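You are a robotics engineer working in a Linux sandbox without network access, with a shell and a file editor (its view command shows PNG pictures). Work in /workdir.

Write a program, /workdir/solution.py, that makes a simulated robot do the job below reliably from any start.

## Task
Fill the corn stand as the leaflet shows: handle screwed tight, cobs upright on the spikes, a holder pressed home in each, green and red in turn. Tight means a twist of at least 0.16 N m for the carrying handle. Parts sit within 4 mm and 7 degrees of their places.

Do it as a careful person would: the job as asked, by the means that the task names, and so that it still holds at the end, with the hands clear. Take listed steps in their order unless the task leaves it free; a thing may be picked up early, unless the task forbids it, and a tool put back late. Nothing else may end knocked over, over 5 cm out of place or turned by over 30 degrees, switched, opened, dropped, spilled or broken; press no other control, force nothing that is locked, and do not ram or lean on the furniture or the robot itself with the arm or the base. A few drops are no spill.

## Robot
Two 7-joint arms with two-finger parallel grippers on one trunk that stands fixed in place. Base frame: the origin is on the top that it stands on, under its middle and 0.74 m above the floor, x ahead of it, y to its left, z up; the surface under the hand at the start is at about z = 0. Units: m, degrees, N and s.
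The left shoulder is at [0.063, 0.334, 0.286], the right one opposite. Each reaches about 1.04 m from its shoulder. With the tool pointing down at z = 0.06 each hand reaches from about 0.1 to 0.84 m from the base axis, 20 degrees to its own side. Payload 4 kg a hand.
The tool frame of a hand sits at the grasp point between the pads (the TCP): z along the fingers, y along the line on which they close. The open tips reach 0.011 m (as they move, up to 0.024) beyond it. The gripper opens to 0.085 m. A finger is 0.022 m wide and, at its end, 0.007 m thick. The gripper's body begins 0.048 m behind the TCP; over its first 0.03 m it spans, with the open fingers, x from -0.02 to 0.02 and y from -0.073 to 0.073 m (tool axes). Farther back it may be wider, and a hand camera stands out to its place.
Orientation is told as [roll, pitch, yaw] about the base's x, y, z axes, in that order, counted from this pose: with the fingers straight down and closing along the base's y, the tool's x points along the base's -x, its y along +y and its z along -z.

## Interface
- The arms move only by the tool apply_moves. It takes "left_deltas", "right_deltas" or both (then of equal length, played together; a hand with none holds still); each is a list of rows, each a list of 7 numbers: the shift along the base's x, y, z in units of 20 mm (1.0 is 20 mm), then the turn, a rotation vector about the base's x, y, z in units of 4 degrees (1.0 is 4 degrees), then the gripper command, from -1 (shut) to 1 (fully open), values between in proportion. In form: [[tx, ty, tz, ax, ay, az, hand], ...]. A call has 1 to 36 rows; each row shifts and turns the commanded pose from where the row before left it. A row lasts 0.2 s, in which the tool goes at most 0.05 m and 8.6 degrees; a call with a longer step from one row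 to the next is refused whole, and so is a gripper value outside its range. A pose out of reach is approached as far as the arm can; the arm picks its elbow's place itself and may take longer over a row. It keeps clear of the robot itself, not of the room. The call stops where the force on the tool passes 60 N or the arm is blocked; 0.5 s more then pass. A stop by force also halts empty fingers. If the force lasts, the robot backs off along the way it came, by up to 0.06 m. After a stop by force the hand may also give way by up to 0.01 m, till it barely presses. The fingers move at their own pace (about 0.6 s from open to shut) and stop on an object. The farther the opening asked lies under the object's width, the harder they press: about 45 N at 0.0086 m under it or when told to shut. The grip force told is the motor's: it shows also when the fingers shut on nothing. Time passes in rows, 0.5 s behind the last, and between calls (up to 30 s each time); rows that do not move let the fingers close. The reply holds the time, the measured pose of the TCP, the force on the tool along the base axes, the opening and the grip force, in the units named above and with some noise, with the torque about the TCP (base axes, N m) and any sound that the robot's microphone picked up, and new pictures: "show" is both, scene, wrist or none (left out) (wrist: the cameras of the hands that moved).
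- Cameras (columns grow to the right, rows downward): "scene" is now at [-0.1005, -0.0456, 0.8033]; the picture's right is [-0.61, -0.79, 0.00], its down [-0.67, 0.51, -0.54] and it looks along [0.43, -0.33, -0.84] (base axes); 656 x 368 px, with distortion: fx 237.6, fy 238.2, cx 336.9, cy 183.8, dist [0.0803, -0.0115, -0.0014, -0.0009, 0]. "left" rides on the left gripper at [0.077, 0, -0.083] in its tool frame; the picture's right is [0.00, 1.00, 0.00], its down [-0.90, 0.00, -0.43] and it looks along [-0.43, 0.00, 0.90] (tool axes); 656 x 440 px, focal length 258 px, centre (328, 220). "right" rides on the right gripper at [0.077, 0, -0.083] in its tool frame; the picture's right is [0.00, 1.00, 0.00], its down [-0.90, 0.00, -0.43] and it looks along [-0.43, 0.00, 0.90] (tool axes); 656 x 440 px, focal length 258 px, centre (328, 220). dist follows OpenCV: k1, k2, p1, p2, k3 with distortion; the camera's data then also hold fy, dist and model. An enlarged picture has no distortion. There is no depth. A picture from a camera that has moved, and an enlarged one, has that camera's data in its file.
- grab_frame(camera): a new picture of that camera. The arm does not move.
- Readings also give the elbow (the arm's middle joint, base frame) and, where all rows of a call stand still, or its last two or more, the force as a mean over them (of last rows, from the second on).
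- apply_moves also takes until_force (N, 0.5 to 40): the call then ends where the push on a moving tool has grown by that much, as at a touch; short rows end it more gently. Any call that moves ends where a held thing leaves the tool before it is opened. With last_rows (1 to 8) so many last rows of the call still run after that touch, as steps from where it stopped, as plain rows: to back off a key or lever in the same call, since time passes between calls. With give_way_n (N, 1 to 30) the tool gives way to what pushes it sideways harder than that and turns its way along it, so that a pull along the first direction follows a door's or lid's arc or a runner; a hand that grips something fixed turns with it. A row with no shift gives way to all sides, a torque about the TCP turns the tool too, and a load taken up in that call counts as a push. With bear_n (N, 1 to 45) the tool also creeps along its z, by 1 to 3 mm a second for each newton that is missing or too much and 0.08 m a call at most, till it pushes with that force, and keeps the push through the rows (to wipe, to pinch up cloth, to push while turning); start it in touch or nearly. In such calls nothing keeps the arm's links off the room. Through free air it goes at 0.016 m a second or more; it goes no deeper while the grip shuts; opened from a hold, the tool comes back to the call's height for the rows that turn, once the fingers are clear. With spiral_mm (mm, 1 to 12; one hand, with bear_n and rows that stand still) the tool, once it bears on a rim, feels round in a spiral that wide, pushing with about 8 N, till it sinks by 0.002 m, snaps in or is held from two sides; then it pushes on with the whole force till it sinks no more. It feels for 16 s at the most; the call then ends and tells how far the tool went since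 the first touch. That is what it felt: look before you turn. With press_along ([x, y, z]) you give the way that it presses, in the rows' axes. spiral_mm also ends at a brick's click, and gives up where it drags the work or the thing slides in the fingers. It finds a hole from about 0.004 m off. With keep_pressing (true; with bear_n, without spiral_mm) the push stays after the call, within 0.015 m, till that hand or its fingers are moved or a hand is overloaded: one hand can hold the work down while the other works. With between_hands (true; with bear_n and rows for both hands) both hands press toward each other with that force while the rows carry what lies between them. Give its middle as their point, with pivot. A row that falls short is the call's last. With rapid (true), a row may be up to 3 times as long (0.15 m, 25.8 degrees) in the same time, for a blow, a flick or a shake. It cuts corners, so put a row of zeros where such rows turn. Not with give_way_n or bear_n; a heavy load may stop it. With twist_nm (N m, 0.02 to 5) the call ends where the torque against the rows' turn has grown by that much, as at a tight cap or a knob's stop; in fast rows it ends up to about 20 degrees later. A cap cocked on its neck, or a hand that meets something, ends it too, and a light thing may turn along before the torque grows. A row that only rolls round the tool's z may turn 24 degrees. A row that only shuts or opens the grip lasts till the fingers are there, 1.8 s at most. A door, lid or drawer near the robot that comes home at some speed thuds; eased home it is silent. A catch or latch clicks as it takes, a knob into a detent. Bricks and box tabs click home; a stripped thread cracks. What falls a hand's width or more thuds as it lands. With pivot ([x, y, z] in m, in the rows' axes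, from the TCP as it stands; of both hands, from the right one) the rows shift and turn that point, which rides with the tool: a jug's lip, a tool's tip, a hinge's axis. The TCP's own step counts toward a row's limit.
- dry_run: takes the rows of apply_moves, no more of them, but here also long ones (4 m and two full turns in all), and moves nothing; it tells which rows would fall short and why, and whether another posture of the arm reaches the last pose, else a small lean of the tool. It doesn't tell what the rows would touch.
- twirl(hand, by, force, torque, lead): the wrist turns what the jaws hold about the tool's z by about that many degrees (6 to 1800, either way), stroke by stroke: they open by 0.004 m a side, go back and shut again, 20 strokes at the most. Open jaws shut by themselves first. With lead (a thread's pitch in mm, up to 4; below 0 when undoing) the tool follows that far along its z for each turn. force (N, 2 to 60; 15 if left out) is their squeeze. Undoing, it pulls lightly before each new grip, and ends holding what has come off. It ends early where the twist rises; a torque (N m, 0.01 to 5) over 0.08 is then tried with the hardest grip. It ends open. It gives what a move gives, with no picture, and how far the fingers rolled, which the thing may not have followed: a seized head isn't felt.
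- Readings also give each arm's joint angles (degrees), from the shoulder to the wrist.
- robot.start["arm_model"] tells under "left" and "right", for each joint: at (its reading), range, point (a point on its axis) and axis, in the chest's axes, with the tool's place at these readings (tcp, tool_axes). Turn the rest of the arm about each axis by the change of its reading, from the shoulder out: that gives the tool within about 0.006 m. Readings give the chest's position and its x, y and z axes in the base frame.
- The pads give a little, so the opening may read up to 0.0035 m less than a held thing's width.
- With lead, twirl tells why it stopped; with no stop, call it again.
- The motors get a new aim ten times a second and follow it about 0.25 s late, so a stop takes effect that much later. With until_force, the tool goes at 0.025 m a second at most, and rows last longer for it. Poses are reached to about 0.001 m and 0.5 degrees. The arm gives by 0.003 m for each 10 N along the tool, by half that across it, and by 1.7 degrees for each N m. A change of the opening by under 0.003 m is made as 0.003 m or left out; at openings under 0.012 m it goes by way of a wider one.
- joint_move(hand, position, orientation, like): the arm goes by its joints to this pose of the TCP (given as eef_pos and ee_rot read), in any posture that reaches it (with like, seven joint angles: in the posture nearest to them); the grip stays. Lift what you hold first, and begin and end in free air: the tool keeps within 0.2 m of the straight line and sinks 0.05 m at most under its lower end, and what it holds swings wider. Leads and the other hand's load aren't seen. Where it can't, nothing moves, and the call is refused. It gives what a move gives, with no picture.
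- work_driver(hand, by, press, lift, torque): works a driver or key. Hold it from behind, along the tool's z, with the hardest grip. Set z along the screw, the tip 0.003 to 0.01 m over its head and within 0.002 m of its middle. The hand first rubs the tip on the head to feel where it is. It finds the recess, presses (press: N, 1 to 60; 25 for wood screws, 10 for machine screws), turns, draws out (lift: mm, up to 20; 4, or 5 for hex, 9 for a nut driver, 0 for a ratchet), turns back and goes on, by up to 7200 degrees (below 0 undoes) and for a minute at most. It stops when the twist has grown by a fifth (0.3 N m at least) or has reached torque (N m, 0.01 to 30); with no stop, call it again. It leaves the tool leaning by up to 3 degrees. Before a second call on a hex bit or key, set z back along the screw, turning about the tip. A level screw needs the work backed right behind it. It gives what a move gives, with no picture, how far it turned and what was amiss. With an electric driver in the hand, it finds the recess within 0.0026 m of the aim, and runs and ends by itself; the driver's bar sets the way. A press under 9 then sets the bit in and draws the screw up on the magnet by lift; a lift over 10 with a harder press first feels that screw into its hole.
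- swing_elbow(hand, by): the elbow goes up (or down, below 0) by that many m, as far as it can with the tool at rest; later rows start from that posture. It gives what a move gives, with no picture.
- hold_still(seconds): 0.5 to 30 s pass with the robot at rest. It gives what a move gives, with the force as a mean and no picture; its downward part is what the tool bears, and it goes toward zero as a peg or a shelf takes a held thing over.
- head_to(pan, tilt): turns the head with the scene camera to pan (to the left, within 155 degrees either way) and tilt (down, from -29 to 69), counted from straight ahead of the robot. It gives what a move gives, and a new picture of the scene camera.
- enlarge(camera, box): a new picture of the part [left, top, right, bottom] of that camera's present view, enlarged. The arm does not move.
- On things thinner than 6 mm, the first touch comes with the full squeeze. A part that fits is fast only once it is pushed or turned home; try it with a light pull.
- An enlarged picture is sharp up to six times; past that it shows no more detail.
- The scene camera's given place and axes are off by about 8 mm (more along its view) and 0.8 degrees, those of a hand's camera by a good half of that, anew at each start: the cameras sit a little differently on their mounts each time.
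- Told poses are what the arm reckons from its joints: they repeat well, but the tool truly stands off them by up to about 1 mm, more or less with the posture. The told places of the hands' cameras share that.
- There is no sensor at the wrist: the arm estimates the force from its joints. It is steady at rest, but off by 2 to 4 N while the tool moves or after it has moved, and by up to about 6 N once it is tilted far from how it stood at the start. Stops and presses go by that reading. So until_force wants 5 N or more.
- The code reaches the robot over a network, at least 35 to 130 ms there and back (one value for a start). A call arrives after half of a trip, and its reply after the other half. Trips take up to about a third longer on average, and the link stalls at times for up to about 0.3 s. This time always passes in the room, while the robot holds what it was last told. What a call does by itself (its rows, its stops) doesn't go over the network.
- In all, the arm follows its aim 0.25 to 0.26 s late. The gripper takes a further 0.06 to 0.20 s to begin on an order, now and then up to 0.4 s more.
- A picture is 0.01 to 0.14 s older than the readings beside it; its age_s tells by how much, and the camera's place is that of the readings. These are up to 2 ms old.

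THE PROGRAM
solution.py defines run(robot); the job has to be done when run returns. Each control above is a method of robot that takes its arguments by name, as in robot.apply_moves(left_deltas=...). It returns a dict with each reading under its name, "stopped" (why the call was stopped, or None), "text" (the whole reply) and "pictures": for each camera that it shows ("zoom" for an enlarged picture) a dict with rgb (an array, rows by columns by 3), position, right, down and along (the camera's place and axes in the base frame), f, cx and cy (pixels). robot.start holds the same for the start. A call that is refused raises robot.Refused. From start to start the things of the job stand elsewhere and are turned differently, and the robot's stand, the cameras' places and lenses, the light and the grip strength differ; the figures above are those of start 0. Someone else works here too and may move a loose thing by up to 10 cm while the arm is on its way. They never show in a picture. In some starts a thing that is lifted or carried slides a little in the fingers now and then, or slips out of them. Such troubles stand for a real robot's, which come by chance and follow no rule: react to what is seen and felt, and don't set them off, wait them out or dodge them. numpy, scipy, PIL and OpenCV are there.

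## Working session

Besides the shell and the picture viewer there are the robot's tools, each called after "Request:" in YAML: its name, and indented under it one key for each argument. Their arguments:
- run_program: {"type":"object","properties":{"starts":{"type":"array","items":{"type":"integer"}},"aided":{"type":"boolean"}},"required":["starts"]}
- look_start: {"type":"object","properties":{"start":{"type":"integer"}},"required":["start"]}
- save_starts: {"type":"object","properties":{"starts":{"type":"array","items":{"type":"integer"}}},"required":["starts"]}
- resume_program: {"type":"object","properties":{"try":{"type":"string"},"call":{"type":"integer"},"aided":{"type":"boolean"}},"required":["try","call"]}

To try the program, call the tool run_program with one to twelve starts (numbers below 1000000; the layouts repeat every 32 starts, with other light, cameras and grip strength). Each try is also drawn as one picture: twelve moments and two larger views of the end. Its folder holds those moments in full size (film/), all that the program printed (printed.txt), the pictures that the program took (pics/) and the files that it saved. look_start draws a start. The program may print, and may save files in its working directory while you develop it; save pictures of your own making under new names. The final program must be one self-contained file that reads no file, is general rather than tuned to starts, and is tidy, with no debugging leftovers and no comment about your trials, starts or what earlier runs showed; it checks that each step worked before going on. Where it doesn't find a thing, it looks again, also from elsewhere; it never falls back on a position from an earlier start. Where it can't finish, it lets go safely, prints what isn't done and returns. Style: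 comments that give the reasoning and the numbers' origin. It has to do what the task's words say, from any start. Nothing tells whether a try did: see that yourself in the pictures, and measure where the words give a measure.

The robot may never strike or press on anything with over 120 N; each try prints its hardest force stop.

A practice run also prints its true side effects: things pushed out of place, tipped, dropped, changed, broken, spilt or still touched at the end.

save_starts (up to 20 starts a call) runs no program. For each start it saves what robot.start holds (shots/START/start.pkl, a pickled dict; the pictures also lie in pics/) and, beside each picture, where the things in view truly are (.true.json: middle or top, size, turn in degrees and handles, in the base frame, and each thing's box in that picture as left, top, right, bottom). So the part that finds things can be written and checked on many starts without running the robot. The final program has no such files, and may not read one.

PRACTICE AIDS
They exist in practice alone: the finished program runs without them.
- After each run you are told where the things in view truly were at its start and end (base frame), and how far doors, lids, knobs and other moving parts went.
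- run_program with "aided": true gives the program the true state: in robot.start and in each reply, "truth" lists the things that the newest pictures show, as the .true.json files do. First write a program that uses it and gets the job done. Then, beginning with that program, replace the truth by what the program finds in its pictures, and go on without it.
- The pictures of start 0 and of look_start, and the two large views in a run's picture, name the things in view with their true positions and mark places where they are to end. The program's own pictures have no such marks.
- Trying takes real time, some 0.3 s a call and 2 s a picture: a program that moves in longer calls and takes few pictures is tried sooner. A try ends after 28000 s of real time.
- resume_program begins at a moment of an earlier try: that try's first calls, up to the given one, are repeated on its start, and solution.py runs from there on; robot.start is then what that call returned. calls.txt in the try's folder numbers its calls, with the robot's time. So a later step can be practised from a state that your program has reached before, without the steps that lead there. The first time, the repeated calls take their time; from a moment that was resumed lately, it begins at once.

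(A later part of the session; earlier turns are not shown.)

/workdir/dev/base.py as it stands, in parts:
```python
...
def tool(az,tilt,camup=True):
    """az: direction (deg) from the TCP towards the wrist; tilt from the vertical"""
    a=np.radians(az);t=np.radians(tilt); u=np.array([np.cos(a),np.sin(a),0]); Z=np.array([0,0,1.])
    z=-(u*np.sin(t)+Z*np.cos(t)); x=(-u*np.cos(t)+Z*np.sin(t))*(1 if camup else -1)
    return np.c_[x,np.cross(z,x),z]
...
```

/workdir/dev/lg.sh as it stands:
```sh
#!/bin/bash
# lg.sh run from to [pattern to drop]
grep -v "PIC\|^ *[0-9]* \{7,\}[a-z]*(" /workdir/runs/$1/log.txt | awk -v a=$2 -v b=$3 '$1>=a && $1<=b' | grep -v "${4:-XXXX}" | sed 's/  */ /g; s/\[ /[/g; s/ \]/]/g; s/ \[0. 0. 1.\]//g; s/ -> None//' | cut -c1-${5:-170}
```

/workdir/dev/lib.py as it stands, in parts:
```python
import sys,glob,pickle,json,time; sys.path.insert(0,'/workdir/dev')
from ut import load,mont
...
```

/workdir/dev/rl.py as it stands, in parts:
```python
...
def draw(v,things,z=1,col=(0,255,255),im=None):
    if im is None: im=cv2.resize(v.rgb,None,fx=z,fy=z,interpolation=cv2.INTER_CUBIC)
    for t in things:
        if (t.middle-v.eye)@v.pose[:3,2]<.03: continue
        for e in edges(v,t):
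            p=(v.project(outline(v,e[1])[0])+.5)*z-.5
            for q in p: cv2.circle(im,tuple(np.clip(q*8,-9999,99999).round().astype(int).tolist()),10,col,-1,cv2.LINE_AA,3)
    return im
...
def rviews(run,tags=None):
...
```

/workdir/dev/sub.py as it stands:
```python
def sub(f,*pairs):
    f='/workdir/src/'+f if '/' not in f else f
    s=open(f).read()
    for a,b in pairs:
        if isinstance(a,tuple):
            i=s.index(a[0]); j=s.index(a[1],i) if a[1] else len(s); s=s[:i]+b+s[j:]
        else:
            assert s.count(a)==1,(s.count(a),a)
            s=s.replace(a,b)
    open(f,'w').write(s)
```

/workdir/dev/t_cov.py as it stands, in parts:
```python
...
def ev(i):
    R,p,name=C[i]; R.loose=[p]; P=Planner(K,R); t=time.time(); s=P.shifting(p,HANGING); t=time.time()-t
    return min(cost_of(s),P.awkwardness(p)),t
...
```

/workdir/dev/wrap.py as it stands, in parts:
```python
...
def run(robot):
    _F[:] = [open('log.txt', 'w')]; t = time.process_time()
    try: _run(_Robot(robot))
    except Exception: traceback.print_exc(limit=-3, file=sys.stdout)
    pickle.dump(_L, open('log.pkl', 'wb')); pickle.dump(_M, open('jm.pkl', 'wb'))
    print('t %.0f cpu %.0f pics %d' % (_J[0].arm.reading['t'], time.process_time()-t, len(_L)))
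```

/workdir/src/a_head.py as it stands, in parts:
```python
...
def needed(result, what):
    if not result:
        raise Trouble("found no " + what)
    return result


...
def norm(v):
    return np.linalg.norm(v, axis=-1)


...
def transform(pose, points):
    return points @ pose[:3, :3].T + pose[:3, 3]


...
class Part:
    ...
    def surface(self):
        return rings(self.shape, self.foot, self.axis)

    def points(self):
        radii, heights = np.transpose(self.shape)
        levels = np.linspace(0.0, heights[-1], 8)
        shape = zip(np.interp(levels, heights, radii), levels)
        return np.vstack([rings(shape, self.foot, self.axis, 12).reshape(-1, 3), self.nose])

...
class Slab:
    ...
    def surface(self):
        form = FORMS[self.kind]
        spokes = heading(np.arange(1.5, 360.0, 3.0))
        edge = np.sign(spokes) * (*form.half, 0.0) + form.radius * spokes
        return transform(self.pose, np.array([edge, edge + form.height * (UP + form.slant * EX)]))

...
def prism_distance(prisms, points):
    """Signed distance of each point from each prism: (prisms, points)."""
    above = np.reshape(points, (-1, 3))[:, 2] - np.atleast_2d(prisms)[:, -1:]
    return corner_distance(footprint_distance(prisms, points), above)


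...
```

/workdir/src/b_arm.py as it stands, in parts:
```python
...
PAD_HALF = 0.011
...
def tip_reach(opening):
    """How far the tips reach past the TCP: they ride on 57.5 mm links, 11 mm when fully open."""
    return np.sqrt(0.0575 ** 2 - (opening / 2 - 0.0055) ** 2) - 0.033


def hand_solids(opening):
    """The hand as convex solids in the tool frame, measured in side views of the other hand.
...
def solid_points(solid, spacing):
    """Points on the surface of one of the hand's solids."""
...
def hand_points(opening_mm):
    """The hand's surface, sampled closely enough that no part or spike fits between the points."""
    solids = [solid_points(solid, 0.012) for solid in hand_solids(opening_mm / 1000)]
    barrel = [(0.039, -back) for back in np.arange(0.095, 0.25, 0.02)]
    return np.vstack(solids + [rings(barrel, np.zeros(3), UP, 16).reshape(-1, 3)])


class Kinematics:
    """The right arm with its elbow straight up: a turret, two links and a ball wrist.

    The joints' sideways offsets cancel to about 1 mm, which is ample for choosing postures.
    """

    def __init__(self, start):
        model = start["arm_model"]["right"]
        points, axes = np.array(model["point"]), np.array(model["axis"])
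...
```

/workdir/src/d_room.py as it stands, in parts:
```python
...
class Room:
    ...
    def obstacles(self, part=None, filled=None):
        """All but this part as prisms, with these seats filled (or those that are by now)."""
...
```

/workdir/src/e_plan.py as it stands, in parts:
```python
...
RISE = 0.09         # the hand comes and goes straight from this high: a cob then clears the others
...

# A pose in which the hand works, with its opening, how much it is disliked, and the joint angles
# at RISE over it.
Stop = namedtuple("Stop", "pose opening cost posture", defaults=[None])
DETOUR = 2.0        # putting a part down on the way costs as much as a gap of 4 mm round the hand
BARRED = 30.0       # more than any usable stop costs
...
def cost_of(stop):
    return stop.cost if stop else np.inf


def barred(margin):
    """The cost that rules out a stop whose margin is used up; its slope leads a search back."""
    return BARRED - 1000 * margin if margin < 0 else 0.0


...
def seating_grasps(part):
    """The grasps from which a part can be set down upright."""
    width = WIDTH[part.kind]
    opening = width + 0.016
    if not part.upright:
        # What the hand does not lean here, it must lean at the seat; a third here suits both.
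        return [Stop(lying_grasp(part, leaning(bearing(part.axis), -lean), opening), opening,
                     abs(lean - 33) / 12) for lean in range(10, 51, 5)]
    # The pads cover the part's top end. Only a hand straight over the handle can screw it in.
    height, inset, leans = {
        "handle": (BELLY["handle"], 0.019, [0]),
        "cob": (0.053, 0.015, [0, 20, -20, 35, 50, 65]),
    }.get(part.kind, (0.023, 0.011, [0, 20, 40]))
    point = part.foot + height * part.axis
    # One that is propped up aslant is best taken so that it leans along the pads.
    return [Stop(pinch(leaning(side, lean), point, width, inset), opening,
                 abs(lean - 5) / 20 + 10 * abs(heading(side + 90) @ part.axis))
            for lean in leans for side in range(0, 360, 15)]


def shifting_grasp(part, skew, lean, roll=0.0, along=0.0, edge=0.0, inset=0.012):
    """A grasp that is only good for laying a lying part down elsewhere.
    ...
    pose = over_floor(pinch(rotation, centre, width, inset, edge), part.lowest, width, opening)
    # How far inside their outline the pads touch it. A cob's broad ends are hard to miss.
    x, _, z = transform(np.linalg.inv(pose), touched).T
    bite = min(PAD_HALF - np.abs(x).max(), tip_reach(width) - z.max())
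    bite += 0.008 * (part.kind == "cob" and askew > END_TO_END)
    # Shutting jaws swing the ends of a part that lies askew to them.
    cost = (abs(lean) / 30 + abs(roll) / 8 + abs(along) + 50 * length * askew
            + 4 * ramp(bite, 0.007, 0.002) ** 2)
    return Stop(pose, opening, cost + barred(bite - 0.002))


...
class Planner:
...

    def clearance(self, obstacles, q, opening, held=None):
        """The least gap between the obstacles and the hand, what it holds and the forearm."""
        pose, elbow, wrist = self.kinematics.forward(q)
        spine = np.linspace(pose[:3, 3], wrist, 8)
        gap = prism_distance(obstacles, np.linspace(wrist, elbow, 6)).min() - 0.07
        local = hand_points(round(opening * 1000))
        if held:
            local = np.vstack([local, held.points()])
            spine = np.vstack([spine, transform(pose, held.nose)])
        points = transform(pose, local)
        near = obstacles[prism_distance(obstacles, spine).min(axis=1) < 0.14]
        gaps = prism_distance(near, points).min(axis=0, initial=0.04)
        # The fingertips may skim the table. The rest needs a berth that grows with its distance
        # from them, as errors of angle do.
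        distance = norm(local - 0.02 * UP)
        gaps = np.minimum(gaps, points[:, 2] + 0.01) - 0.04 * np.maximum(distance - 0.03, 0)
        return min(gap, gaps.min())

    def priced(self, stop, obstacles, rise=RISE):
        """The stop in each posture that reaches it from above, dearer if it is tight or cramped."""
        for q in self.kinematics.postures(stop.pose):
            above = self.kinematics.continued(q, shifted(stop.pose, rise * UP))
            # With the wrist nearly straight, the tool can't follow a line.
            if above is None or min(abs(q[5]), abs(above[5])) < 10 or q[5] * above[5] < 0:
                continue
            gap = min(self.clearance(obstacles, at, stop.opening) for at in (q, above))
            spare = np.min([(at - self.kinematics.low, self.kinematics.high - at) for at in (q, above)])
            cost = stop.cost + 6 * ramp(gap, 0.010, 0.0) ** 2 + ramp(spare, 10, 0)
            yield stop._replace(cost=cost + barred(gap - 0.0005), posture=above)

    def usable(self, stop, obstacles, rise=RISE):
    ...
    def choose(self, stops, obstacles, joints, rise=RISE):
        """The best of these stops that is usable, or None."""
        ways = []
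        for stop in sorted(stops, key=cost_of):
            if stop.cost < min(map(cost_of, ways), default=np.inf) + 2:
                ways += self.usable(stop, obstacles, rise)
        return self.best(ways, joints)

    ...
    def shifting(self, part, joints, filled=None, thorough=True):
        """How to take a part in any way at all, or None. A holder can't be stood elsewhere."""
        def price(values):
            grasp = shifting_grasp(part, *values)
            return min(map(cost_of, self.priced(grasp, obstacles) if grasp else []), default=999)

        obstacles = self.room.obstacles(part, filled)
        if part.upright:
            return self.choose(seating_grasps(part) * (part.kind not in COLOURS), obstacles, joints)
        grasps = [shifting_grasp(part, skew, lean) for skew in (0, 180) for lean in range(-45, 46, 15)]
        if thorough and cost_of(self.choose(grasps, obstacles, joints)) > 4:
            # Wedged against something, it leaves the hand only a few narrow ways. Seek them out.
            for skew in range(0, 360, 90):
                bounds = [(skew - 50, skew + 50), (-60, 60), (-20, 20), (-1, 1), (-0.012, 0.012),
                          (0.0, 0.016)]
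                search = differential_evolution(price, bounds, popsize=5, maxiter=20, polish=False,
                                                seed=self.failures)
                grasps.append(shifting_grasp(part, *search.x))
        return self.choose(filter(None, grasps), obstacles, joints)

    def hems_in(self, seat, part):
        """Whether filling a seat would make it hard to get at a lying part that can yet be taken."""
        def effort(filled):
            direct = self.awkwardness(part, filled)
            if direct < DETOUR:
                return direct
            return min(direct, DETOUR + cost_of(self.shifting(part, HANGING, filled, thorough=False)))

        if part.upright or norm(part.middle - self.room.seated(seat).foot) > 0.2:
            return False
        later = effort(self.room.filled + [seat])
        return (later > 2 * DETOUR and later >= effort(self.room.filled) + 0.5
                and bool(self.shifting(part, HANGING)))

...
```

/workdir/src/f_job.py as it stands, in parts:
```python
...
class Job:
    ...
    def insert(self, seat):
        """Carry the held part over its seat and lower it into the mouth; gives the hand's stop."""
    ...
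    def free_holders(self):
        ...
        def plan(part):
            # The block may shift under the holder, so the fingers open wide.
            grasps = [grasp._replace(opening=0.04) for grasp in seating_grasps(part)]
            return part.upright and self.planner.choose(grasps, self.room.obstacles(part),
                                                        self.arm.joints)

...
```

Request:
run_program:
  starts: [64,65,66,69]
  aided: true

```text
start 64: the program ran to its end; ended at 920 s after 298 calls; force stops 0; side effects: corn handle is still touched; picture: runs/034_start64/film.png
truly, at the start (base frame, m): corn stand middle [0.338, -0.382, 0.02], turned -5.0 degrees; corn cob middle [0.192, -0.054, 0.038], turned -88.0 degrees; corn cob middle [0.194, -0.122, 0.038], turned -48.0 degrees; corn cob middle [0.197, -0.19, 0.038], turned -8.0 degrees; corn cob middle [0.274, -0.051, 0.038], turned 32.0 degrees; corn cob middle [0.279, -0.187, 0.038], turned 72.0 degrees; corn cob middle [0.356, -0.048, 0.038], turned 112.0 degrees; corn cob middle [0.358, -0.116, 0.038], turned 152.0 degrees; corn cob middle [0.361, -0.184, 0.038], turned -168.0 degrees; carrying handle middle [0.37, -0.61, 0.101], turned 90.0 degrees; green corn holder middle [0.078, -0.517, 0.01], turned -102.0 degrees; green corn holder middle [0.171, -0.395, 0.01], turned -7.0 degrees; green corn holder middle [0.48, -0.603, 0.01], turned -100.0 degrees; green corn holder middle [0.089, -0.445, 0.01], turned -148.0 degrees; red corn holder middle [0.164, -0.63, 0.01], turned -171.0 degrees; red corn holder middle [0.14, -0.724, 0.01], turned 161.0 degrees
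truly, at the end (base frame, m): corn stand middle [0.338, -0.382, 0.02], turned -5.0 degrees; corn cob middle [0.397, -0.798, 0.021], turned -67.0 degrees; corn cob middle [0.194, -0.122, 0.038], turned -48.0 degrees; corn cob middle [0.197, -0.19, 0.038], turned -8.0 degrees; corn cob middle [0.274, -0.051, 0.038], turned 32.0 degrees; corn cob middle [0.279, -0.187, 0.038], turned 72.0 degrees; corn cob middle [0.356, -0.048, 0.038], turned 112.0 degrees; corn cob middle [0.358, -0.116, 0.038], turned 152.0 degrees; corn cob middle [0.361, -0.184, 0.038], turned -168.0 degrees; carrying handle middle [0.37, -0.61, 0.191], turned 90.0 degrees; green corn holder middle [0.078, -0.517, 0.01], turned -102.0 degrees; green corn holder middle [0.17, -0.39, 0.01], turned 90.0 degrees; green corn holder middle [0.48, -0.603, 0.01], turned -100.0 degrees; green corn holder middle [0.098, -0.801, 0.01], turned 85.0 degrees; red corn holder middle [0.14, -0.724, 0.01], turned 161.0 degrees; red corn holder middle [0.16, -0.302, 0.01], turned -115.0 degrees
   took sk180 le0 ro0 al0.0 ed0 in12 c0.0/0.0 op 15.5
t161 red [ 156. -425.    9.] sk221 le-37 ro-0 al-0.7 ed-1 in14 c3.7/3.8 op 21.1   took sk198 le-28 ro0 al-1.0 ed-3 in11 c3.4/4.5 op 21.5
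t240 green [ 349. -242.    9.] sk311 le-39 ro2 al-0.1 ed1 in11 c4.1/6.6 op 33.3   took sk131 le0 ro1 al0.1 ed5 in11 c2.1/2.8 op 34.3
t428 cob [ 393. -786.   21.] sk1 le1 ro0 al-0.9 ed3 in15 c1.0/1.0 op 42.9   took sk180 le-1 ro-0 al-0.9 ed-3 in11 c0.9/0.9 op 43.2
t588 red [ 449. -487.    9.] sk171 le7 ro-1 al0.5 ed6 in8 c1.7/2.0 op 15.5   took sk180 le30 ro0 al0.0 ed0 in12 c1.5/3.2 op 15.5
t686 green [ 279. -384.   17.] sk198 le-8 ro-0 al-0.2 ed5 in5 c1.9/4.7 op 15.5   took sk179 le-11 ro-0 al-0.3 ed7 in4 c1.9/4.2 op 15.2
t774 cob [ 479. -652.   21.] sk-30 le0 ro-0 al0.7 ed-4 in7 c2.5/2.8 op 45.9   took sk29 le0 ro11 al0.0 ed4 in7 c3.1/3.3 op 42.9
Traceback (most recent call last):
  File "solution.py", line 1939, in persist
    return step(*seats)
  File "solution.py", line 2115, in <lambda>
    J.persist(lambda:_step(J,kind))
                     ~~~~~^^^^^^^^
  File "solution.py", line 2104, in _step
    s=J.planner.choose(st,R.obstacles(),J.arm.joints); l=J.held.moved(s.pose); J.put_down(s); part=resting(kind,l.belly,0.,bearing(l.axis)); R.loose.append(part)
                                                                      ^^^^^^
AttributeError: 'NoneType' object has no attribute 'pose'
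t 920 cpu 333 pics 54

start 65: the program ran to its end; ended at 2228 s after 678 calls; force stops 0; side effects: none; picture: runs/034_start65/film.png
truly, at the start (base frame, m): corn stand middle [0.31, -0.57, 0.02], turned -90.0 degrees; corn cob middle [0.278, -0.255, 0.038], turned -92.0 degrees; corn cob middle [0.276, -0.323, 0.038], turned -52.0 degrees; corn cob middle [0.274, -0.391, 0.038], turned -12.0 degrees; corn cob middle [0.36, -0.258, 0.038], turned 28.0 degrees; corn cob middle [0.356, -0.394, 0.038], turned 68.0 degrees; corn cob middle [0.442, -0.26, 0.038], turned 108.0 degrees; corn cob middle [0.44, -0.328, 0.038], turned 148.0 degrees; corn cob middle [0.438, -0.396, 0.038], turned -172.0 degrees; carrying handle middle [0.37, -0.81, 0.101], turned 90.0 degrees; green corn holder middle [0.473, -0.525, 0.01], turned 3.0 degrees; green corn holder middle [0.118, -0.941, 0.01], turned -118.0 degrees; green corn holder middle [0.141, -0.812, 0.01], turned -114.0 degrees; green corn holder middle [0.453, -0.775, 0.01], turned -45.0 degrees; red corn holder middle [0.255, -0.832, 0.033], turned -144.0 degrees; red corn holder middle [0.31, -0.939, 0.01], turned 57.0 degrees
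truly, at the end (base frame, m): corn stand middle [0.308, -0.571, 0.02], turned -91.0 degrees; corn cob middle [0.278, -0.255, 0.038], turned -92.0 degrees; corn cob middle [0.276, -0.323, 0.038], turned -52.0 degrees; corn cob middle [0.274, -0.391, 0.038], turned -12.0 degrees; corn cob middle [0.504, -0.886, 0.021], turned -84.0 degrees; corn cob middle [0.356, -0.397, 0.038], turned 67.0 degrees; corn cob middle [0.18, -1.068, 0.034], turned -37.0 degrees; corn cob middle [0.442, -0.328, 0.038], turned 149.0 degrees; corn cob middle [0.438, -0.396, 0.038], turned -172.0 degrees; carrying handle middle [0.092, -0.652, 0.014], turned -7.0 degrees; green corn holder middle [0.473, -0.525, 0.01], turned 3.0 degrees; green corn holder middle [0.102, -0.755, 0.01], turned 39.0 degrees; green corn holder middle [0.452, -0.619, 0.01], turned 6.0 degrees; green corn holder middle [0.453, -0.775, 0.01], turned -45.0 degrees; red corn holder middle [0.304, -0.602, 0.018], turned -129.0 degrees; holder block middle [0.32, -0.807, 0.018], turned -92.0 degrees
t70 red [  367. -1116.     9.] sk44 le43 ro0 al-0.0 ed-4 in7 c3.4/3.4 op 21.8   took sk1 le43 ro0 al-0.7 ed-2 in8 c2.4/2.5 op 21.1
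t186 green [ 496. -714.    9.] sk-48 le-4 ro-0 al0.9 ed-5 in7 c3.0/3.3 op 16.0   took sk312 le1 ro-0 al0.0 ed-4 in13 c1.9/2.0 op 15.6
t338 cob [ 139. -395.   21.] sk-12 le-38 ro1 al-0.0 ed-2 in9 c2.1/2.3 op 42.5   took sk0 le-40 ro-0 al0.0 ed-2 in7 c1.4/1.6 op 42.5
t486 red [ 516. -976.    9.] sk43 le25 ro0 al-0.0 ed-4 in9 c2.7/2.7 op 21.8   took sk0 le30 ro0 al0.0 ed0 in12 c1.4/1.5 op 15.3
t583 green [ 268. -522.   17.] sk211 le-1 ro-0 al-0.0 ed0 in5 c1.7/3.8 op 15.3   took sk184 le-1 ro0 al-0.1 ed-4 in5 c1.0/3.3 op 21.8
t690 cob [ 109. -258.   21.] sk289 le-44 ro0 al-0.0 ed-2 in7 c4.7/4.8 op 76.8   took sk-42 le-50 ro-1 al0.2 ed-5 in7 c4.3/4.4 op 41.1
t917 handle [  440. -1087.    14.] sk134 le43 ro-0 al0.2 ed7 in10 c7.2/7.2 op 40.1   took sk313 le-47 ro-0 al-0.0 ed-5 in9 c7.2/7.2 op 40.5
t1104 red [ 262. -612.   17.] sk131 le0 ro-0 al-0.0 ed-2 in5 c2.3/3.2 op 21.8Trouble: the hand met something on its way down
t1266 red [ 209. -704.    9.] sk-48 le-2 ro1 al0.8 ed-5 in15 c2.8/7.3 op 15.6Trouble: the red part is not where it was seen
t1424 red [ 399. -489.    9.] sk256 le1 ro-0 al-0.0 ed-0 in9 c3.4/4.9 op 49.6   took sk75 le0 ro0 al-0.1 ed0 in8 c3.8/4.9 op 49.6
t1658 cob [ 377. -346.   25.] sk196 le-4 ro-17 al-0.2 ed3 in6 c3.5/4.6 op 42.2   took sk164 le3 ro-17 al-0.7 ed2 in6 c3.9/4.4 op 42.2
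t1777 green [ 346. -634.   17.] sk190 le1 ro-0 al0.4 ed5 in5 c1.5/5.3 op 15.6   took sk176 le-0 ro-1 al0.5 ed4 in7 c0.9/5.4 op 15.6
t1883 handle [ 192. -589.   14.] sk-0 le-12 ro18 al1.0 ed-5 in7 c3.9/4.6 op 30.9   took sk-2 le-13 ro16 al-0.3 ed0 in14 c3.1/4.5 op 11.9
t2004 red [ 256. -692.    9.] sk32 le0 ro0 al-0.2 ed3 in11 c1.6/3.2 op 21.8   took sk10 le1 ro-0 al-0.0 ed2 in11 c0.5/1.8 op 21.1
t2099 handle [ 153. -499.   14.] sk0 le-17 ro-0 al-0.3 ed-3 in9 c0.9/0.9 op 11.6   took sk0 le-17 ro-0 al-0.3 ed-1 in13 c0.9/0.9 op 11.6
Done: the handle is tight, and all cobs and holders show in their places.
t 2228 cpu 980 pics 130

start 66: the program ran to its end; ended at 2265 s after 727 calls; force stops 1, the hardest at 60 N; side effects: none; picture: runs/034_start66/film.png
truly, at the start (base frame, m): corn stand middle [0.31, -0.37, 0.02], turned -90.0 degrees; corn cob middle [0.203, -0.042, 0.038], turned -89.0 degrees; corn cob middle [0.204, -0.11, 0.038], turned -49.0 degrees; corn cob middle [0.206, -0.178, 0.038], turned -9.0 degrees; corn cob middle [0.285, -0.041, 0.038], turned 31.0 degrees; corn cob middle [0.288, -0.177, 0.038], turned 71.0 degrees; corn cob middle [0.367, -0.039, 0.038], turned 111.0 degrees; corn cob middle [0.368, -0.107, 0.038], turned 151.0 degrees; corn cob middle [0.37, -0.175, 0.038], turned -169.0 degrees; carrying handle middle [0.37, -0.61, 0.101], turned 90.0 degrees; green corn holder middle [0.144, -0.463, 0.01], turned -147.0 degrees; green corn holder middle [0.513, -0.568, 0.01], turned -100.0 degrees; green corn holder middle [0.152, -0.686, 0.01], turned -122.0 degrees; green corn holder middle [0.128, -0.556, 0.01], turned -166.0 degrees; red corn holder middle [0.061, -0.519, 0.01], turned -101.0 degrees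; red corn holder middle [0.152, -0.392, 0.01], turned 142.0 degrees
truly, at the end (base frame, m): corn stand middle [0.309, -0.37, 0.02], turned -91.0 degrees; corn cob middle [0.205, -0.042, 0.038], turned -89.0 degrees; corn cob middle [0.207, -0.11, 0.038], turned -49.0 degrees; corn cob middle [0.208, -0.178, 0.038], turned -9.0 degrees; corn cob middle [0.287, -0.04, 0.038], turned 31.0 degrees; corn cob middle [0.29, -0.176, 0.038], turned 71.0 degrees; corn cob middle [0.369, -0.038, 0.038], turned 111.0 degrees; corn cob middle [0.393, -0.114, 0.038], turned 164.0 degrees; corn cob middle [0.477, -0.028, 0.021], turned -170.0 degrees; carrying handle middle [0.116, -0.82, 0.014], turned -59.0 degrees; green corn holder middle [0.448, -0.517, 0.01], turned 1.0 degrees; green corn holder middle [0.513, -0.568, 0.01], turned -100.0 degrees; green corn holder middle [0.449, -0.427, 0.01], turned -123.0 degrees; green corn holder middle [0.135, -0.136, 0.01], turned -173.0 degrees; red corn holder middle [0.256, -0.759, 0.01], turned -109.0 degrees; red corn holder middle [0.152, -0.392, 0.01], turned 142.0 degrees
t83 red [ 175. -234.    9.] sk2 le-22 ro3 al-0.7 ed2 in14 c2.0/5.9 op 21.6   took sk11 le-20 ro8 al-0.6 ed7 in5 c4.2/6.2 op 22.0
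t190 green [ 172. -418.    9.] sk-44 le-33 ro-0 al-0.0 ed-1 in13 c3.3/5.3 op 32.4   took sk318 le-33 ro-0 al0.4 ed2 in11 c3.5/4.4 op 32.0
t334 cob [ 300. -318.   29.] sk0 le-17 ro-0 al-0.7 ed3 in11 c1.3/1.3 op 43.2   took sk0 le-14 ro-0 al-0.7 ed4 in7 c1.3/1.5 op 42.8
t477 red [ 314. -433.   17.] sk210 le-0 ro-0 al-0.0 ed2 in5 c1.9/3.9 op 15.6   took sk179 le-0 ro0 al-0.5 ed-1 in6 c0.8/3.4 op 21.6
t582 green [ 141. -135.    9.] sk91 le-17 ro1 al0.0 ed5 in12 c3.9/8.9 op 50.8Trouble: stopped in row 2 (right hand): the force on the tool passed its limit at 60 N (the readings are from after the stop); the commanded pose is now the measured one
t727 green [ 333. -123.   13.] sk135 le3 ro0 al-0.1 ed4 in11 c1.9/4.9 op 15.6   took sk156 le1 ro2 al-0.1 ed4 in6 c1.6/4.4 op 15.6
t832 cob [ 307. -420.   29.] sk164 le-12 ro-0 al0.6 ed4 in9 c2.0/2.0 op 40.4   took sk160 le-9 ro0 al0.1 ed3 in8 c1.5/1.6 op 42.0
t973 handle [ 257. -247.   14.] sk0 le-32 ro5 al-0.8 ed-2 in9 c3.0/4.8 Trouble: the handle part is not where it was seen
t1138 handle [ 186. -511.   14.] sk-0 le-14 ro-0 al-0.3 ed4 in14 c0.8/0.8 op 12.0   took sk0 le-15 ro-0 al-0.4 ed3 in12 c0.9/0.9 op 12.0
t1256 red [ 299. -428.   17.] sk137 le-3 ro-0 al-0.0 ed6 in5 c2.3/4.2 op 15.6   took sk149 le-0 ro0 al-0.2 ed4 in6 c1.7/4.1 op 15.6
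t1355 cob [ 279. -405.   29.] sk180 le-17 ro-0 al0.4 ed3 in7 c1.0/1.5 op 40.8   took sk178 le-20 ro-1 al0.5 ed-2 in9 c1.4/2.0 op 40.8
t1432 green [ 362. -137.   13.] sk48 le8 ro-1 al-0.6 ed7 in5 c4.1/6.6 op 22.0   took sk48 le8 ro-5 al-0.3 ed5 in13 c3.5/7.5 op 32.8
t1556 handle [ 327. -780.   14.] sk180 le-1 ro0 al-0.1 ed-2 in12 c0.1/0.1 op 31.6   took sk179 le-0 ro0 al-0.2 ed4 in10 c0.3/0.3 op 31.6
t1654 red [ 217. -602.    9.] sk93 le-2 ro0 al0.0 ed5 in10 c3.3/4.2 op 50.8   took sk92 le0 ro1 al0.0 ed5 in12 c3.2/4.2 op 50.8
t1754 handle [ 210. -665.   14.] sk314 le-2 ro-0 al1.0 ed-5 in13 c6.7/7.4 Trouble: the fingers shut on nothing
t1868 handle [ 210. -655.   14.] sk51 le11 ro19 al-0.3 ed-4 in11 c8.6/9.2 op 12.0Trouble: the handle part is not where it was seen
   took sk0 le-1 ro-0 al-0.3 ed4 in10 c0.4/0.4 op 11.6
t2126 handle [ 212. -819.   14.] sk0 le0 ro0 al-0.2 ed1 in10 c0.3/0.3 op 11.6   took sk180 le0 ro0 al-0.3 ed-0 in14 c0.3/0.3 op 11.6
Done: the handle is tight, and all cobs and holders show in their places.
t 2265 cpu 892 pics 156

start 69: the program ran to its end; ended at 2850 s after 907 calls; force stops 0; side effects: none; picture: runs/034_start69/film.png
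truly, at the start (base frame, m): corn stand middle [0.09, -0.634, 0.02], turned -90.0 degrees; corn cob middle [0.198, -0.296, 0.038], turned -98.0 degrees; corn cob middle [0.188, -0.364, 0.038], turned -58.0 degrees; corn cob middle [0.178, -0.431, 0.038], turned -18.0 degrees; corn cob middle [0.279, -0.309, 0.038], turned 22.0 degrees; corn cob middle [0.259, -0.443, 0.038], turned 62.0 degrees; corn cob middle [0.361, -0.321, 0.038], turned 102.0 degrees; corn cob middle [0.351, -0.388, 0.038], turned 142.0 degrees; corn cob middle [0.341, -0.455, 0.038], turned -178.0 degrees; carrying handle middle [0.32, -0.86, 0.101], turned 90.0 degrees; green corn holder middle [0.247, -0.536, 0.01], turned -116.0 degrees; green corn holder middle [0.316, -0.655, 0.01], turned 100.0 degrees; green corn holder middle [0.378, -0.724, 0.01], turned 104.0 degrees; green corn holder middle [0.342, -1.022, 0.01], turned 77.0 degrees; red corn holder middle [0.288, -0.719, 0.01], turned 82.0 degrees; red corn holder middle [0.269, -0.993, 0.01], turned -75.0 degrees
truly, at the end (base frame, m): corn stand middle [0.101, -0.633, 0.02], turned -91.0 degrees; corn cob middle [0.2, -0.297, 0.038], turned -98.0 degrees; corn cob middle [0.191, -0.365, 0.038], turned -58.0 degrees; corn cob middle [0.182, -0.432, 0.038], turned -18.0 degrees; corn cob middle [0.282, -0.308, 0.038], turned 22.0 degrees; corn cob middle [0.263, -0.443, 0.038], turned 62.0 degrees; corn cob middle [0.363, -0.319, 0.038], turned 102.0 degrees; corn cob middle [0.354, -0.387, 0.038], turned 142.0 degrees; corn cob middle [0.356, -0.7, 0.021], turned 163.0 degrees; carrying handle middle [0.115, -0.866, 0.014], turned 59.0 degrees; green corn holder middle [0.275, -0.636, 0.01], turned 145.0 degrees; green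 corn holder middle [0.192, -0.626, 0.018], turned -118.0 degrees; green corn holder middle [0.063, -0.717, 0.018], turned -124.0 degrees; green corn holder middle [0.141, -0.553, 0.018], turned -77.0 degrees; red corn holder middle [0.354, -0.572, 0.01], turned -151.0 degrees; red corn holder middle [0.414, -0.614, 0.01], turned -7.0 degrees
ipped out of the fingers
t268 red [ 168. -804.    9.] sk78 le1 ro0 al-0.0 ed2 in9 c3.8/6.6 op 49.9   took sk78 le5 ro0 al-0.1 ed3 in7 c5.0/6.6 op 49.9
t365 green [  65. -716.   17.] sk133 le-1 ro-6 al-0.9 ed0 in5 c4.4/6.4 op 21.6Trouble: the hand met something on its way down
t551 green [ 184. -620.   17.] sk16 le-0 ro-0 al0.0 ed-5 in6 c0.9/3.5 op 15.6Trouble: the green part slipped out of the fingers
t713 green [ 140. -556.   17.] sk46 le-17 ro1 al0.0 ed3 in11 c2.5/5.8 op 21.6Trouble: the hand met something on its way down
   took sk0 le0 ro0 al0.0 ed0 in12 c0.0/0.7 op 15.6
t997 green [ 206. -494.    9.] sk139 le7 ro0 al0.2 ed6 in16 c2.3/3.5 op 15.6   took sk168 le9 ro0 al0.3 ed5 in10 c1.1/2.1 op 15.6
t1165 cob [ 117. -596.   29.] sk-1 le-1 ro13 al0.0 ed-3 in7 c1.7/2.2 op 42.9   took sk-1 le-1 ro12 al-0.0 ed-0 in6 c1.6/2.3 op 43.2
t1249 red [ 139. -715.   17.] sk313 le0 ro7 al-0.9 ed-6 in5 c4.3/6.4 op 15.1   took sk48 le-2 ro6 al-0.1 ed2 in5 c3.4/5.9 op 22.1
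t1375 green [ 123. -871.    9.] sk45 le-0 ro-0 al0.0 ed3 in7 c1.8/1.8 op 21.6   took sk19 le0 ro-0 al-0.9 ed5 in12 c1.8/1.9 op 21.6
t1455 cob [ 151. -832.   21.] sk105 le0 ro-0 al0.0 ed3 in13 c3.3/3.3 op 72.0   took sk92 le-0 ro-0 al0.1 ed4 in5 c3.5/3.5 op 68.1
t1604 handle [  132. -1083.    14.] sk0 le0 ro12 al0.0 ed3 in8 c1.5/1.5 op 31.7   took sk181 le-3 ro-12 al-0.0 ed-1 in9 c1.6/1.6 op 31.7
t1780 red [ 159. -884.    9.] sk37 le0 ro-0 al0.0 ed4 in11 c1.5/1.6 op 21.6   took sk0 le0 ro0 al0.0 ed0 in12 c0.0/3.1 op 15.6
t1870 cob [   82. -1083.    21.] sk251 le12 ro0 al-0.0 ed-1 in4 c3.7/3.7 op 76.7   took sk266 le10 ro-0 al0.0 ed-0 in13 c3.7/3.7 op 69.7
t1976 green [ 109. -503.    9.] sk140 le-24 ro0 al-0.0 ed3 in10 c2.5/2.7 op 15.6   took sk180 le-15 ro0 al0.0 ed0 in12 c0.5/2.0 op 15.6
t2078 handle [ 164. -864.   14.] sk313 le1 ro15 al-0.3 ed-4 in7 c7.8/8.0 op 12.0Trouble: the handle part slipped out of the fingers
Trouble: the fingers shut on nothing
   took sk-19 le-29 ro17 al-0.0 ed3 in9 c5.7/5.7 op 35.1
t2458 handle [  53. -409.   14.] sk1 le-34 ro19 al-0.2 ed3 in8 c3.9/4.3 op 12.0   took sk180 le27 ro-14 al-0.2 ed1 in13 c3.0/3.9 op 12.0
t2619 red [ 245. -646.    9.] sk89 le1 ro0 al-0.0 ed4 in11 c2.7/2.8 op 50.7   took sk84 le0 ro0 al0.0 ed1 in13 c2.7/2.7 op 50.7
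t2711 handle [ 113. -766.   22.] sk180 le0 ro-0 al-0.5 ed-2 in14 c0.5/0.5 op 11.7   took sk180 le-0 ro1 al-0.5 ed-0 in9 c0.6/0.6 op 12.0
Done: the handle is tight, and all cobs and holders show in their places.
t 2850 cpu 1045 pics 211
```

```bash
cd /workdir; dev/lg.sh 034_start66 582 690 "fit \|seize" 190 | head -32; echo; dev/lg.sh 034_start69 395 470 "fit \|seize" 190 | head -16;  echo; dev/lg.sh 034_start69 745 830 "fit \|seize" 190 | head -16; grep inspect_stand runs/034_start69/log.txt | grep -v PIC | cut -c1-90 | sed 's/  */ /g'
```

```text
 582 rise at [169.2 -795. 118.2] F [-1. -2. -1.] op 28.4
 582 put_down Stop([169.1 -795.3 28.5] z[-0.01 0. -1.] cam5 op29 c0.3)
 582 >pick green([130.4 -548.1 10.8] [-0.382 -0.916 -0.122] m0.72) plan
 605 travel Stop([125.2 -556.1 24.1] z[-0.27 0.11 -0.96] cam-21 op57 c0.2)
 605 look_again green([130.4 -548.1 10.8] [-0.382 -0.916 -0.122] m0.72) -> green([130.4 -548.4 10.8] [-0.387 -0.914 -0.122] m0.74)
 606 travel Stop([125.1 -556.4 24.1] z[-0.26 0.12 -0.96] cam-22 op57 c0.2)
 612 lower [125.1 -556.4 24.1] -> 0.0004 at [125. -556.4 24.5] F [2. -2. -1.] op 57.2
 615 rise at [125.2 -556. 113.8] F [-1. -4. -4.] op 50.8
 615 pick held green([5.9 -9.5 12.9] [0.013 0.994 0.113] m0.74)
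 622 travel Stop([138. -127.8 24.1] z[-0.29 -0.03 -0.96] cam8 op57 c8.9)
 628 lower [138. -127.8 24.1] -> 0.0006 at [138.1 -127.5 24.7] F [2. -3. -3.] op 50.8
 631 rise at [138.1 -128.2 113.9] F [1. -3. -2.] op 57.2
 631 put_down Stop([138. -127.8 24.1] z[-0.29 -0.03 -0.96] cam8 op57 c8.9)
 631 >pick green([138.7 -118.3 10.8] [0.108 -0.987 -0.122] m0.00) plan_shifting
 639 travel Stop([138. -127.8 24.1] z[-0.29 -0.03 -0.96] cam8 op57 c8.9)
 639 look_again green([138.7 -118.3 10.8] [0.108 -0.987 -0.122] m0.00) -> green([139.4 -119.3 10.8] [0.114 -0.986 -0.122] m0.70)
 649 travel Stop([139.9 -125.6 31.9] z[0.2 -0.29 -0.94] cam49 op42 c9.6)
 649 look_again green([139.4 -119.3 10.8] [0.114 -0.986 -0.122] m0.70) -> green([140.5 -118.8 10.8] [0.114 -0.986 -0.122] m0.76)
 657 travel Stop([141.4 -125. 30.5] z[0.05 -0.3 -0.95] cam45 op45 c9.2)
 663 lower [141.4 -125. 30.5] -> -0.0001 at [141.7 -124.9 30.4] F [1. -2. -4.] op 44.4
 664 STOP apply_moves stopped in row 2 (right hand): the force on the tool passed its limit at 60 N (the readings are from after the stop); the commanded pose is now the me
 665 !rise Trouble('stopped in row 2 (right hand): the force on the tool passed its limit at 60 N (the readings are from after the stop); the commanded pose is now the measured one')
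 665 !pick Trouble('stopped in row 2 (right hand): the force on the tool passed its limit at 60 N (the readings are from after the stop); the commanded pose is now the measured one')
 665 >back_off
 668 travel Stop([141.4 -125. 30.5] z[0.05 -0.3 -0.95] cam45 op45 c9.2)
 675 lower [141.4 -125. 30.5] -> 0.0068 at [141.5 -124.6 37.3] F [1. -1. -1.] op 20.4
 679 rise at [140.7 -124.9 127.1] F [0. -2. -4.] op 45.2
 679 put_down Stop([141.4 -125. 30.5] z[0.05 -0.3 -0.95] cam45 op45 c9.2)
 679 back_off
 682 travel Stop([278.9 -316.3 264.9] z[0.09 -0.15 -0.98] cam-60 op85 c0.0) 0.0000
 682 inspect_stand -> view stand([308.9 -369.4] -0.3 m0.70)
 682 review -> [0]

 397 lower [378.6 -723.4 29.6] -> -0.0005 at [378.6 -723.2 29.1] F [1. 0. 1.] op 44.5
 401 rise at [378.6 -723.8 119.1] F [1. -0. -0.] op 21.6
 401 pick held green([6.2 -0. 18.4] [-0.953 0. 0.304] m0.75)
 405 travel Stop([73.7 -713.7 37.6] z[-0.07 -0.09 -0.99] cam-34 op45 c6.4)
 412 lower [73.7 -713.7 37.6] -> 0.0003 at [73.4 -714. 37.9] F [-0. 0. 2.] op 21.6
 415 rise at [74. -713.3 127.7] F [0. 2. 1.] op 45.2
 415 put_down Stop([73.7 -713.7 37.6] z[-0.07 -0.09 -0.99] cam-34 op45 c6.4)
 415 >pick green([81.9 -712.5 18.8] [-0.969 -0.216 -0.122] m0.00) plan_shifting
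 426 travel Stop([73.7 -713.7 37.6] z[-0.07 -0.09 -0.99] cam-34 op45 c6.4)
 426 look_again green([81.9 -712.5 18.8] [-0.969 -0.216 -0.122] m0.00) -> green([74.2 -718.6 18.8] [-0.927 0.356 -0.122] m0.80)
 440 travel Stop([60.4 -711.2 34.6] z[0.1 -0.09 -0.99] cam-30 op30 c5.7)
 440 look_again green([74.2 -718.6 18.8] [-0.927 0.356 -0.122] m0.80) -> green([74.3 -718.7 18.8] [-0.924 0.361 -0.122] m0.79)
 451 travel Stop([56.5 -708.4 33.5] z[0.01 -0.03 -1.] cam-33 op31 c5.5)
 459 lower [56.5 -708.4 33.5] -> 0.0051 at [57.1 -709.2 38.6] F [1. 1. 3.] op 30.4
 459 !pick Trouble('the hand met something on its way down')
 459 >back_off

 754 travel Stop([334.8 -1020.2 27.3] z[0.29 -0.03 -0.96] cam176 op46 c0.5)
 754 look_again green([347. -1028.9 10.8] [-0.637 0.762 -0.122] m0.75) -> green([347.3 -1029.4 10.8] [-0.637 0.762 -0.122] m0.80)
 755 travel Stop([335.1 -1020.7 27.3] z[0.29 -0.03 -0.96] cam176 op46 c0.5)
 762 lower [335.1 -1020.7 27.3] -> -0.0008 at [335.4 -1020.9 26.5] F [1. -0. 1.] op 45.2
 765 rise at [335.4 -1020.7 117.2] F [-0. -1. -2.] op 21.6
 765 pick held green([-6.8 -0. 19.4] [0.992 0. -0.126] m0.80)
 774 travel Stop([142.6 -552.3 35.3] z[-0.28 0.08 -0.96] cam-14 op46 c5.8)
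 782 lower [142.6 -552.3 35.3] -> 0.0055 at [143.5 -552.8 40.8] F [1. 0. 4.] op 21.6
 785 rise at [142.9 -552.6 130.3] F [0. 0. -0.] op 46.0
 785 put_down Stop([142.6 -552.3 35.3] z[-0.28 0.08 -0.96] cam-14 op46 c5.8)
 785 >pick green([132.2 -541.4 18.8] [0.481 -0.868 -0.122] m0.00) plan_shifting
 797 travel Stop([142.6 -552.3 35.3] z[-0.28 0.08 -0.96] cam-14 op46 c5.8)
 800 travel Stop([50.5 -494.9 281.6] z[-0. -0.17 -0.98] cam-90 op85 c0.0) 0.0000
 806 travel Stop([124.1 -634.2 281.6] z[0.17 -0. -0.98] cam-0 op85 c0.0) 0.0000
 808 travel Stop([124.1 -478.4 281.6] z[0.17 -0. -0.98] cam-0 op85 c0.0) 0.0000
 808 examine green([132.2 -541.4 18.8] [0.481 -0.868 -0.122] m0.00) -> green([134.1 -550.1 18.8] [0.89 -0.439 -0.122] m0.68)
 69 inspect_stand -> view stand([ 90.4 -634.1] -0.1 m0.80)
 180 inspect_stand -> view stand([ 103.3 -635.4] -0.7 m0.79)
 215 inspect_stand -> view stand([ 104.2 -634.5] -0.6 m0.79)
 465 inspect_stand -> view stand([ 103.5 -635.1] -0.7 m0.80)
 498 inspect_stand -> view stand([ 104.1 -634.7] -0.6 m0.79)
 637 inspect_stand -> view stand([ 101.2 -633.4] -1.1 m0.79)
 668 inspect_stand -> view stand([ 101.1 -633.5] -1.0 m0.79)
 850 inspect_stand -> view stand([ 101.3 -633.5] -1.0 m0.79)
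 880 inspect_stand -> view stand([ 100.9 -633.8] -1.0 m0.81)
 2131 inspect_stand -> view stand([ 100.7 -633.7] -1.0 m0.79)
 2162 inspect_stand -> view stand([ 101.1 -633.5] -1.0 m0.79)
 2300 inspect_stand -> view stand([ 100.8 -633.6] -1.0 m0.79)
 2332 inspect_stand -> view stand([ 100.7 -633.6] -1.1 m0.79)
```

```bash
cd /workdir && awk '$2>655 && $2<668' runs/034_start66/calls.txt; dev/lg.sh 034_start69 69 182 "fit \|seize" 190 | head -24; cd dev; cat > t_f.py <<'E'
from rl import *
V=[v for v in rviews('034_start66',['look_again']) if norm(v.tool[:2,3]-[.14,-.125])<.02]
W=[v for v in rviews('034_start69',['look_again']) if norm(v.tool[:2,3]-[.057,-.708])<.005]
ims=[]
for v in V[-2:]+W[-1:]:
    im=draw(v,[v.room.slabs['tray'],v.room.stand]); ims.append(cv2.resize(im,(450,450)))
cv2.imwrite('/tmp/a.png',np.hstack(ims)[...,::-1])
E
python t_f.py
```

```text
200 656.6 s apply_moves
201 660.1 s apply_moves
202 662.7 s apply_moves
203 664.4 s apply_moves
204 665.2 s apply_moves
205 667.4 s apply_moves
 69 travel Stop([37.1 -663.7 264.9] z[0.15 0.09 -0.98] cam30 op85 c0.0) 0.0000
 69 inspect_stand -> view stand([90.4 -634.1] -0.1 m0.80)
 86 travel Stop([156. -944.6 273.6] z[0.09 -0.15 -0.98] cam-60 op85 c0.0) 0.0000
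 91 travel Stop([375. -983.5 258.9] z[-0.17 -0.3 -0.94] cam-120 op85 c1.8) 0.0000
 96 travel Stop([291. -866.7 273.6] z[0.09 -0.15 -0.98] cam-60 op85 c0.0) 0.0000
 96 examine red([261.2 -990.8 10.8] [0.905 -0.407 -0.122] m0.64) -> red([261.5 -990.4 10.8] [0.921 -0.369 -0.122] m0.77)
 96 map_room
 96 >pick red([57.7 -804.3 10.8] [-0.961 -0.248 -0.122] m0.79) plan
 112 travel Stop([48. -805.7 27.9] z[0.01 0.02 -1.] cam-123 op44 c0.0)
 112 look_again red([57.7 -804.3 10.8] [-0.961 -0.248 -0.122] m0.79) -> red([59.7 -803.9 10.8] [-0.953 -0.277 -0.122] m0.83)
 113 travel Stop([50. -805.6 27.9] z[0.01 0.02 -1.] cam-121 op44 c0.0)
 119 lower [50. -805.6 27.9] -> -0.0011 at [49.8 -805.7 26.8] F [0. 0. 0.] op 43.7
 123 rise at [50.2 -804.9 117.1] F [-1. -0. 0.] op 21.6
 123 pick held red([-6.2 -0. 16.7] [0.99 0. 0.14] m0.83)
 129 travel Stop([156.9 -644.3 35.9] z[-0.02 0. -1.] cam-6 op44 c3.5)
 134 lower [156.9 -644.3 35.9] -> 0.0277 at [157.3 -644.4 63.6] F [2. 1. 3.] op 21.6
 137 rise at [157. -643.8 153.6] F [0. 0. 0.] op 43.9
 137 put_down Stop([156.9 -644.3 35.9] z[-0.02 0. -1.] cam-6 op44 c3.5)
 137 >pick red([151.3 -636.2 18.8] [0.656 -0.745 -0.122] m0.00) plan_shifting
 149 travel Stop([156.9 -644.3 35.9] z[-0.02 0. -1.] cam-6 op44 c3.5)
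 149 look_again red([151.3 -636.2 18.8] [0.656 -0.745 -0.122] m0.00) -> red([144.3 -639.7 18.8] [0.92 -0.374 -0.122] m0.80)
 160 travel Stop([164. -643.2 35.7] z[0. -0. -1.] cam4 op37 c3.3)
 166 lower [164. -643.2 35.7] -> -0.0008 at [164.1 -643.7 34.9] F [1. -0. 1.] op 36.9
 174 !rise Trouble('the red part slipped out of the fingers')
```

View /tmp/a.png

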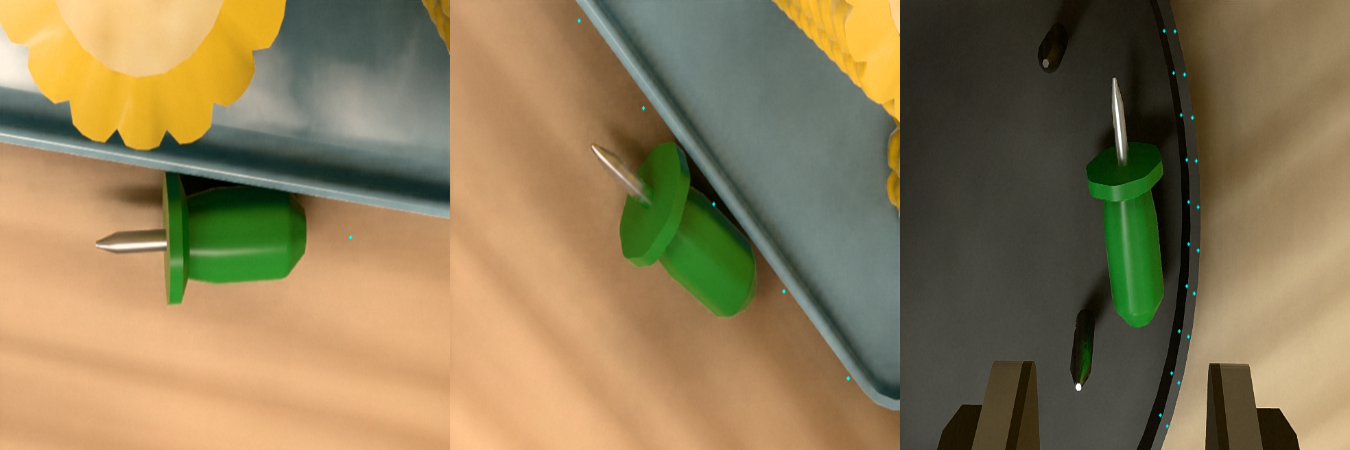

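```bash
cd /workdir/dev && cat > /tmp/e.py <<'E'
import sys; sys.path.insert(0,'/workdir/dev')
from sub import sub
sub('b_arm.py',
('''    """The hand's surface, sampled closely enough that no part or spike fits between the points."""
    solids = [solid_points(solid, 0.012) for solid in hand_solids(opening_mm / 1000)]
''','''    """The hand's surface. No part fits between the points, nor, at the fingertips, a rim."""
    solids = [solid_points(solid, 0.0045 if solid[0][1] == PAD_HALF else 0.012)
              for solid in hand_solids(opening_mm / 1000)]
'''),
('''class Kinematics''','''def swept(opening, width):
    """Points that the ends of the pads pass as they shut from an opening on a width."""
    x, side, gap, back = np.meshgrid(np.linspace(-PAD_HALF, PAD_HALF, 6), (-1, 1),
                                     np.linspace(width, opening, 6), (0.0, 0.005, 0.01))
    return np.stack([x, side * gap / 2, tip_reach(gap) - back], axis=-1).reshape(-1, 3)


class Kinematics'''))
sub('e_plan.py',
(('# A pose in which the hand works','DETOUR ='),'''# A pose in which the hand works, with its opening, how much it is disliked, the width that it is to
# shut on, if any, and the joint angles at RISE over it.
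Stop = namedtuple("Stop", "pose opening cost width posture", defaults=[None, None])
'''),
("abs(lean - 33) / 12) for lean","abs(lean - 33) / 12, width) for lean"),
("@ part.axis))\n            for lean in leans","@ part.axis), width)\n            for lean in leans"),
("barred(bite - 0.002))","barred(bite - 0.002), width)"),
('''            gap = min(self.clearance(obstacles, at, stop.opening) for at in (q, above))
''','''            gap = min(self.clearance(obstacles, at, stop.opening) for at in (q, above))
            if stop.width:      # the pads mustn't take a rim or a spike along with the part
                sweep = transform(stop.pose, swept(stop.opening, stop.width))
                gap = min(gap, prism_distance(obstacles, sweep).min())
'''))
sub('f_job.py',("grasp._replace(opening=0.04)","grasp._replace(opening=0.04)"))
sub('/workdir/dev/x_wedge.py',("s=J.planner.choose(st,R.obstacles(),J.arm.joints);","s=needed(J.planner.choose(st,R.obstacles(),J.arm.joints),'tip');"))
E
python /tmp/e.py; rm /tmp/cov.pkl; OMP_NUM_THREADS=1 timeout 570 python t_cov.py
```

```text
(no output)
```

```bash
cd /workdir/dev && cat > /tmp/e.py <<'E'
import sys; sys.path.insert(0,'/workdir/dev')
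from sub import sub
sub('e_plan.py',
(('''        grasps = [shifting_grasp(part, skew, lean) for''','    def hems_in'),'''        plain = itertools.product((0, 180), range(-45, 46, 15))
        stop = best_of([*plain, *self.knacks[-4:]])
        # Wedged against something, it leaves the hand only a few narrow ways. Seek them out.
        for skew in (0, 180, 90, 270):
            if thorough and cost_of(stop) > 4:
                bounds = [(skew - 50, skew + 50), (-60, 60), (-20, 20), (-1, 1), (-0.012, 0.012),
                          (0.0, 0.016)]
                self.knacks.append(differential_evolution(price, bounds, popsize=5, maxiter=20,
                                                          polish=False, seed=self.failures).x)
                stop = min(stop, best_of(self.knacks[-1:]), key=cost_of)
        return stop

'''),
('''        obstacles = self.room.obstacles(part, filled)
        if part.upright:''','''        def best_of(choices):
            grasps = [shifting_grasp(part, *values) for values in choices]
            return self.choose(filter(None, grasps), obstacles, joints)

        obstacles = self.room.obstacles(part, filled)
        if part.upright:'''),
('''
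    def clearance(''','''        self.knacks = []        # what searches for a grasp have found; tried before a new search

    def clearance('''))
E
python /tmp/e.py; cat > /tmp/p.py <<'E'
import sys; sys.path.insert(0,'/workdir/dev')
from t_cov import *
import cProfile,pstats
cProfile.run('ev(37)','/tmp/pr'); pstats.Stats('/tmp/pr').sort_stats('tottime').print_stats(8)
E
OMP_NUM_THREADS=1 python /tmp/p.py | tail -16 | cut -c1-150
```

```text
         3218433 function calls (3210554 primitive calls) in 8.694 seconds

   Ordered by: internal time
   List reduced from 441 to 8 due to restriction <8>

   ncalls  tottime  percall  cumtime  percall filename:lineno(function)
    10955    1.675    0.000    2.208    0.000 /tmp/sol_all.py:270(footprint_distance)
    21910    0.908    0.000    0.908    0.000 /tmp/sol_all.py:286(corner_distance)
    38254    0.390    0.000    0.390    0.000 {Rodrigues}
    74194    0.317    0.000    0.317    0.000 {method 'reduce' of 'numpy.ufunc' objects}
     7653    0.268    0.000    1.606    0.000 /tmp/sol_all.py:152(rings)
     2538    0.235    0.000    2.958    0.001 /tmp/sol_all.py:1210(shifting_grasp)
```

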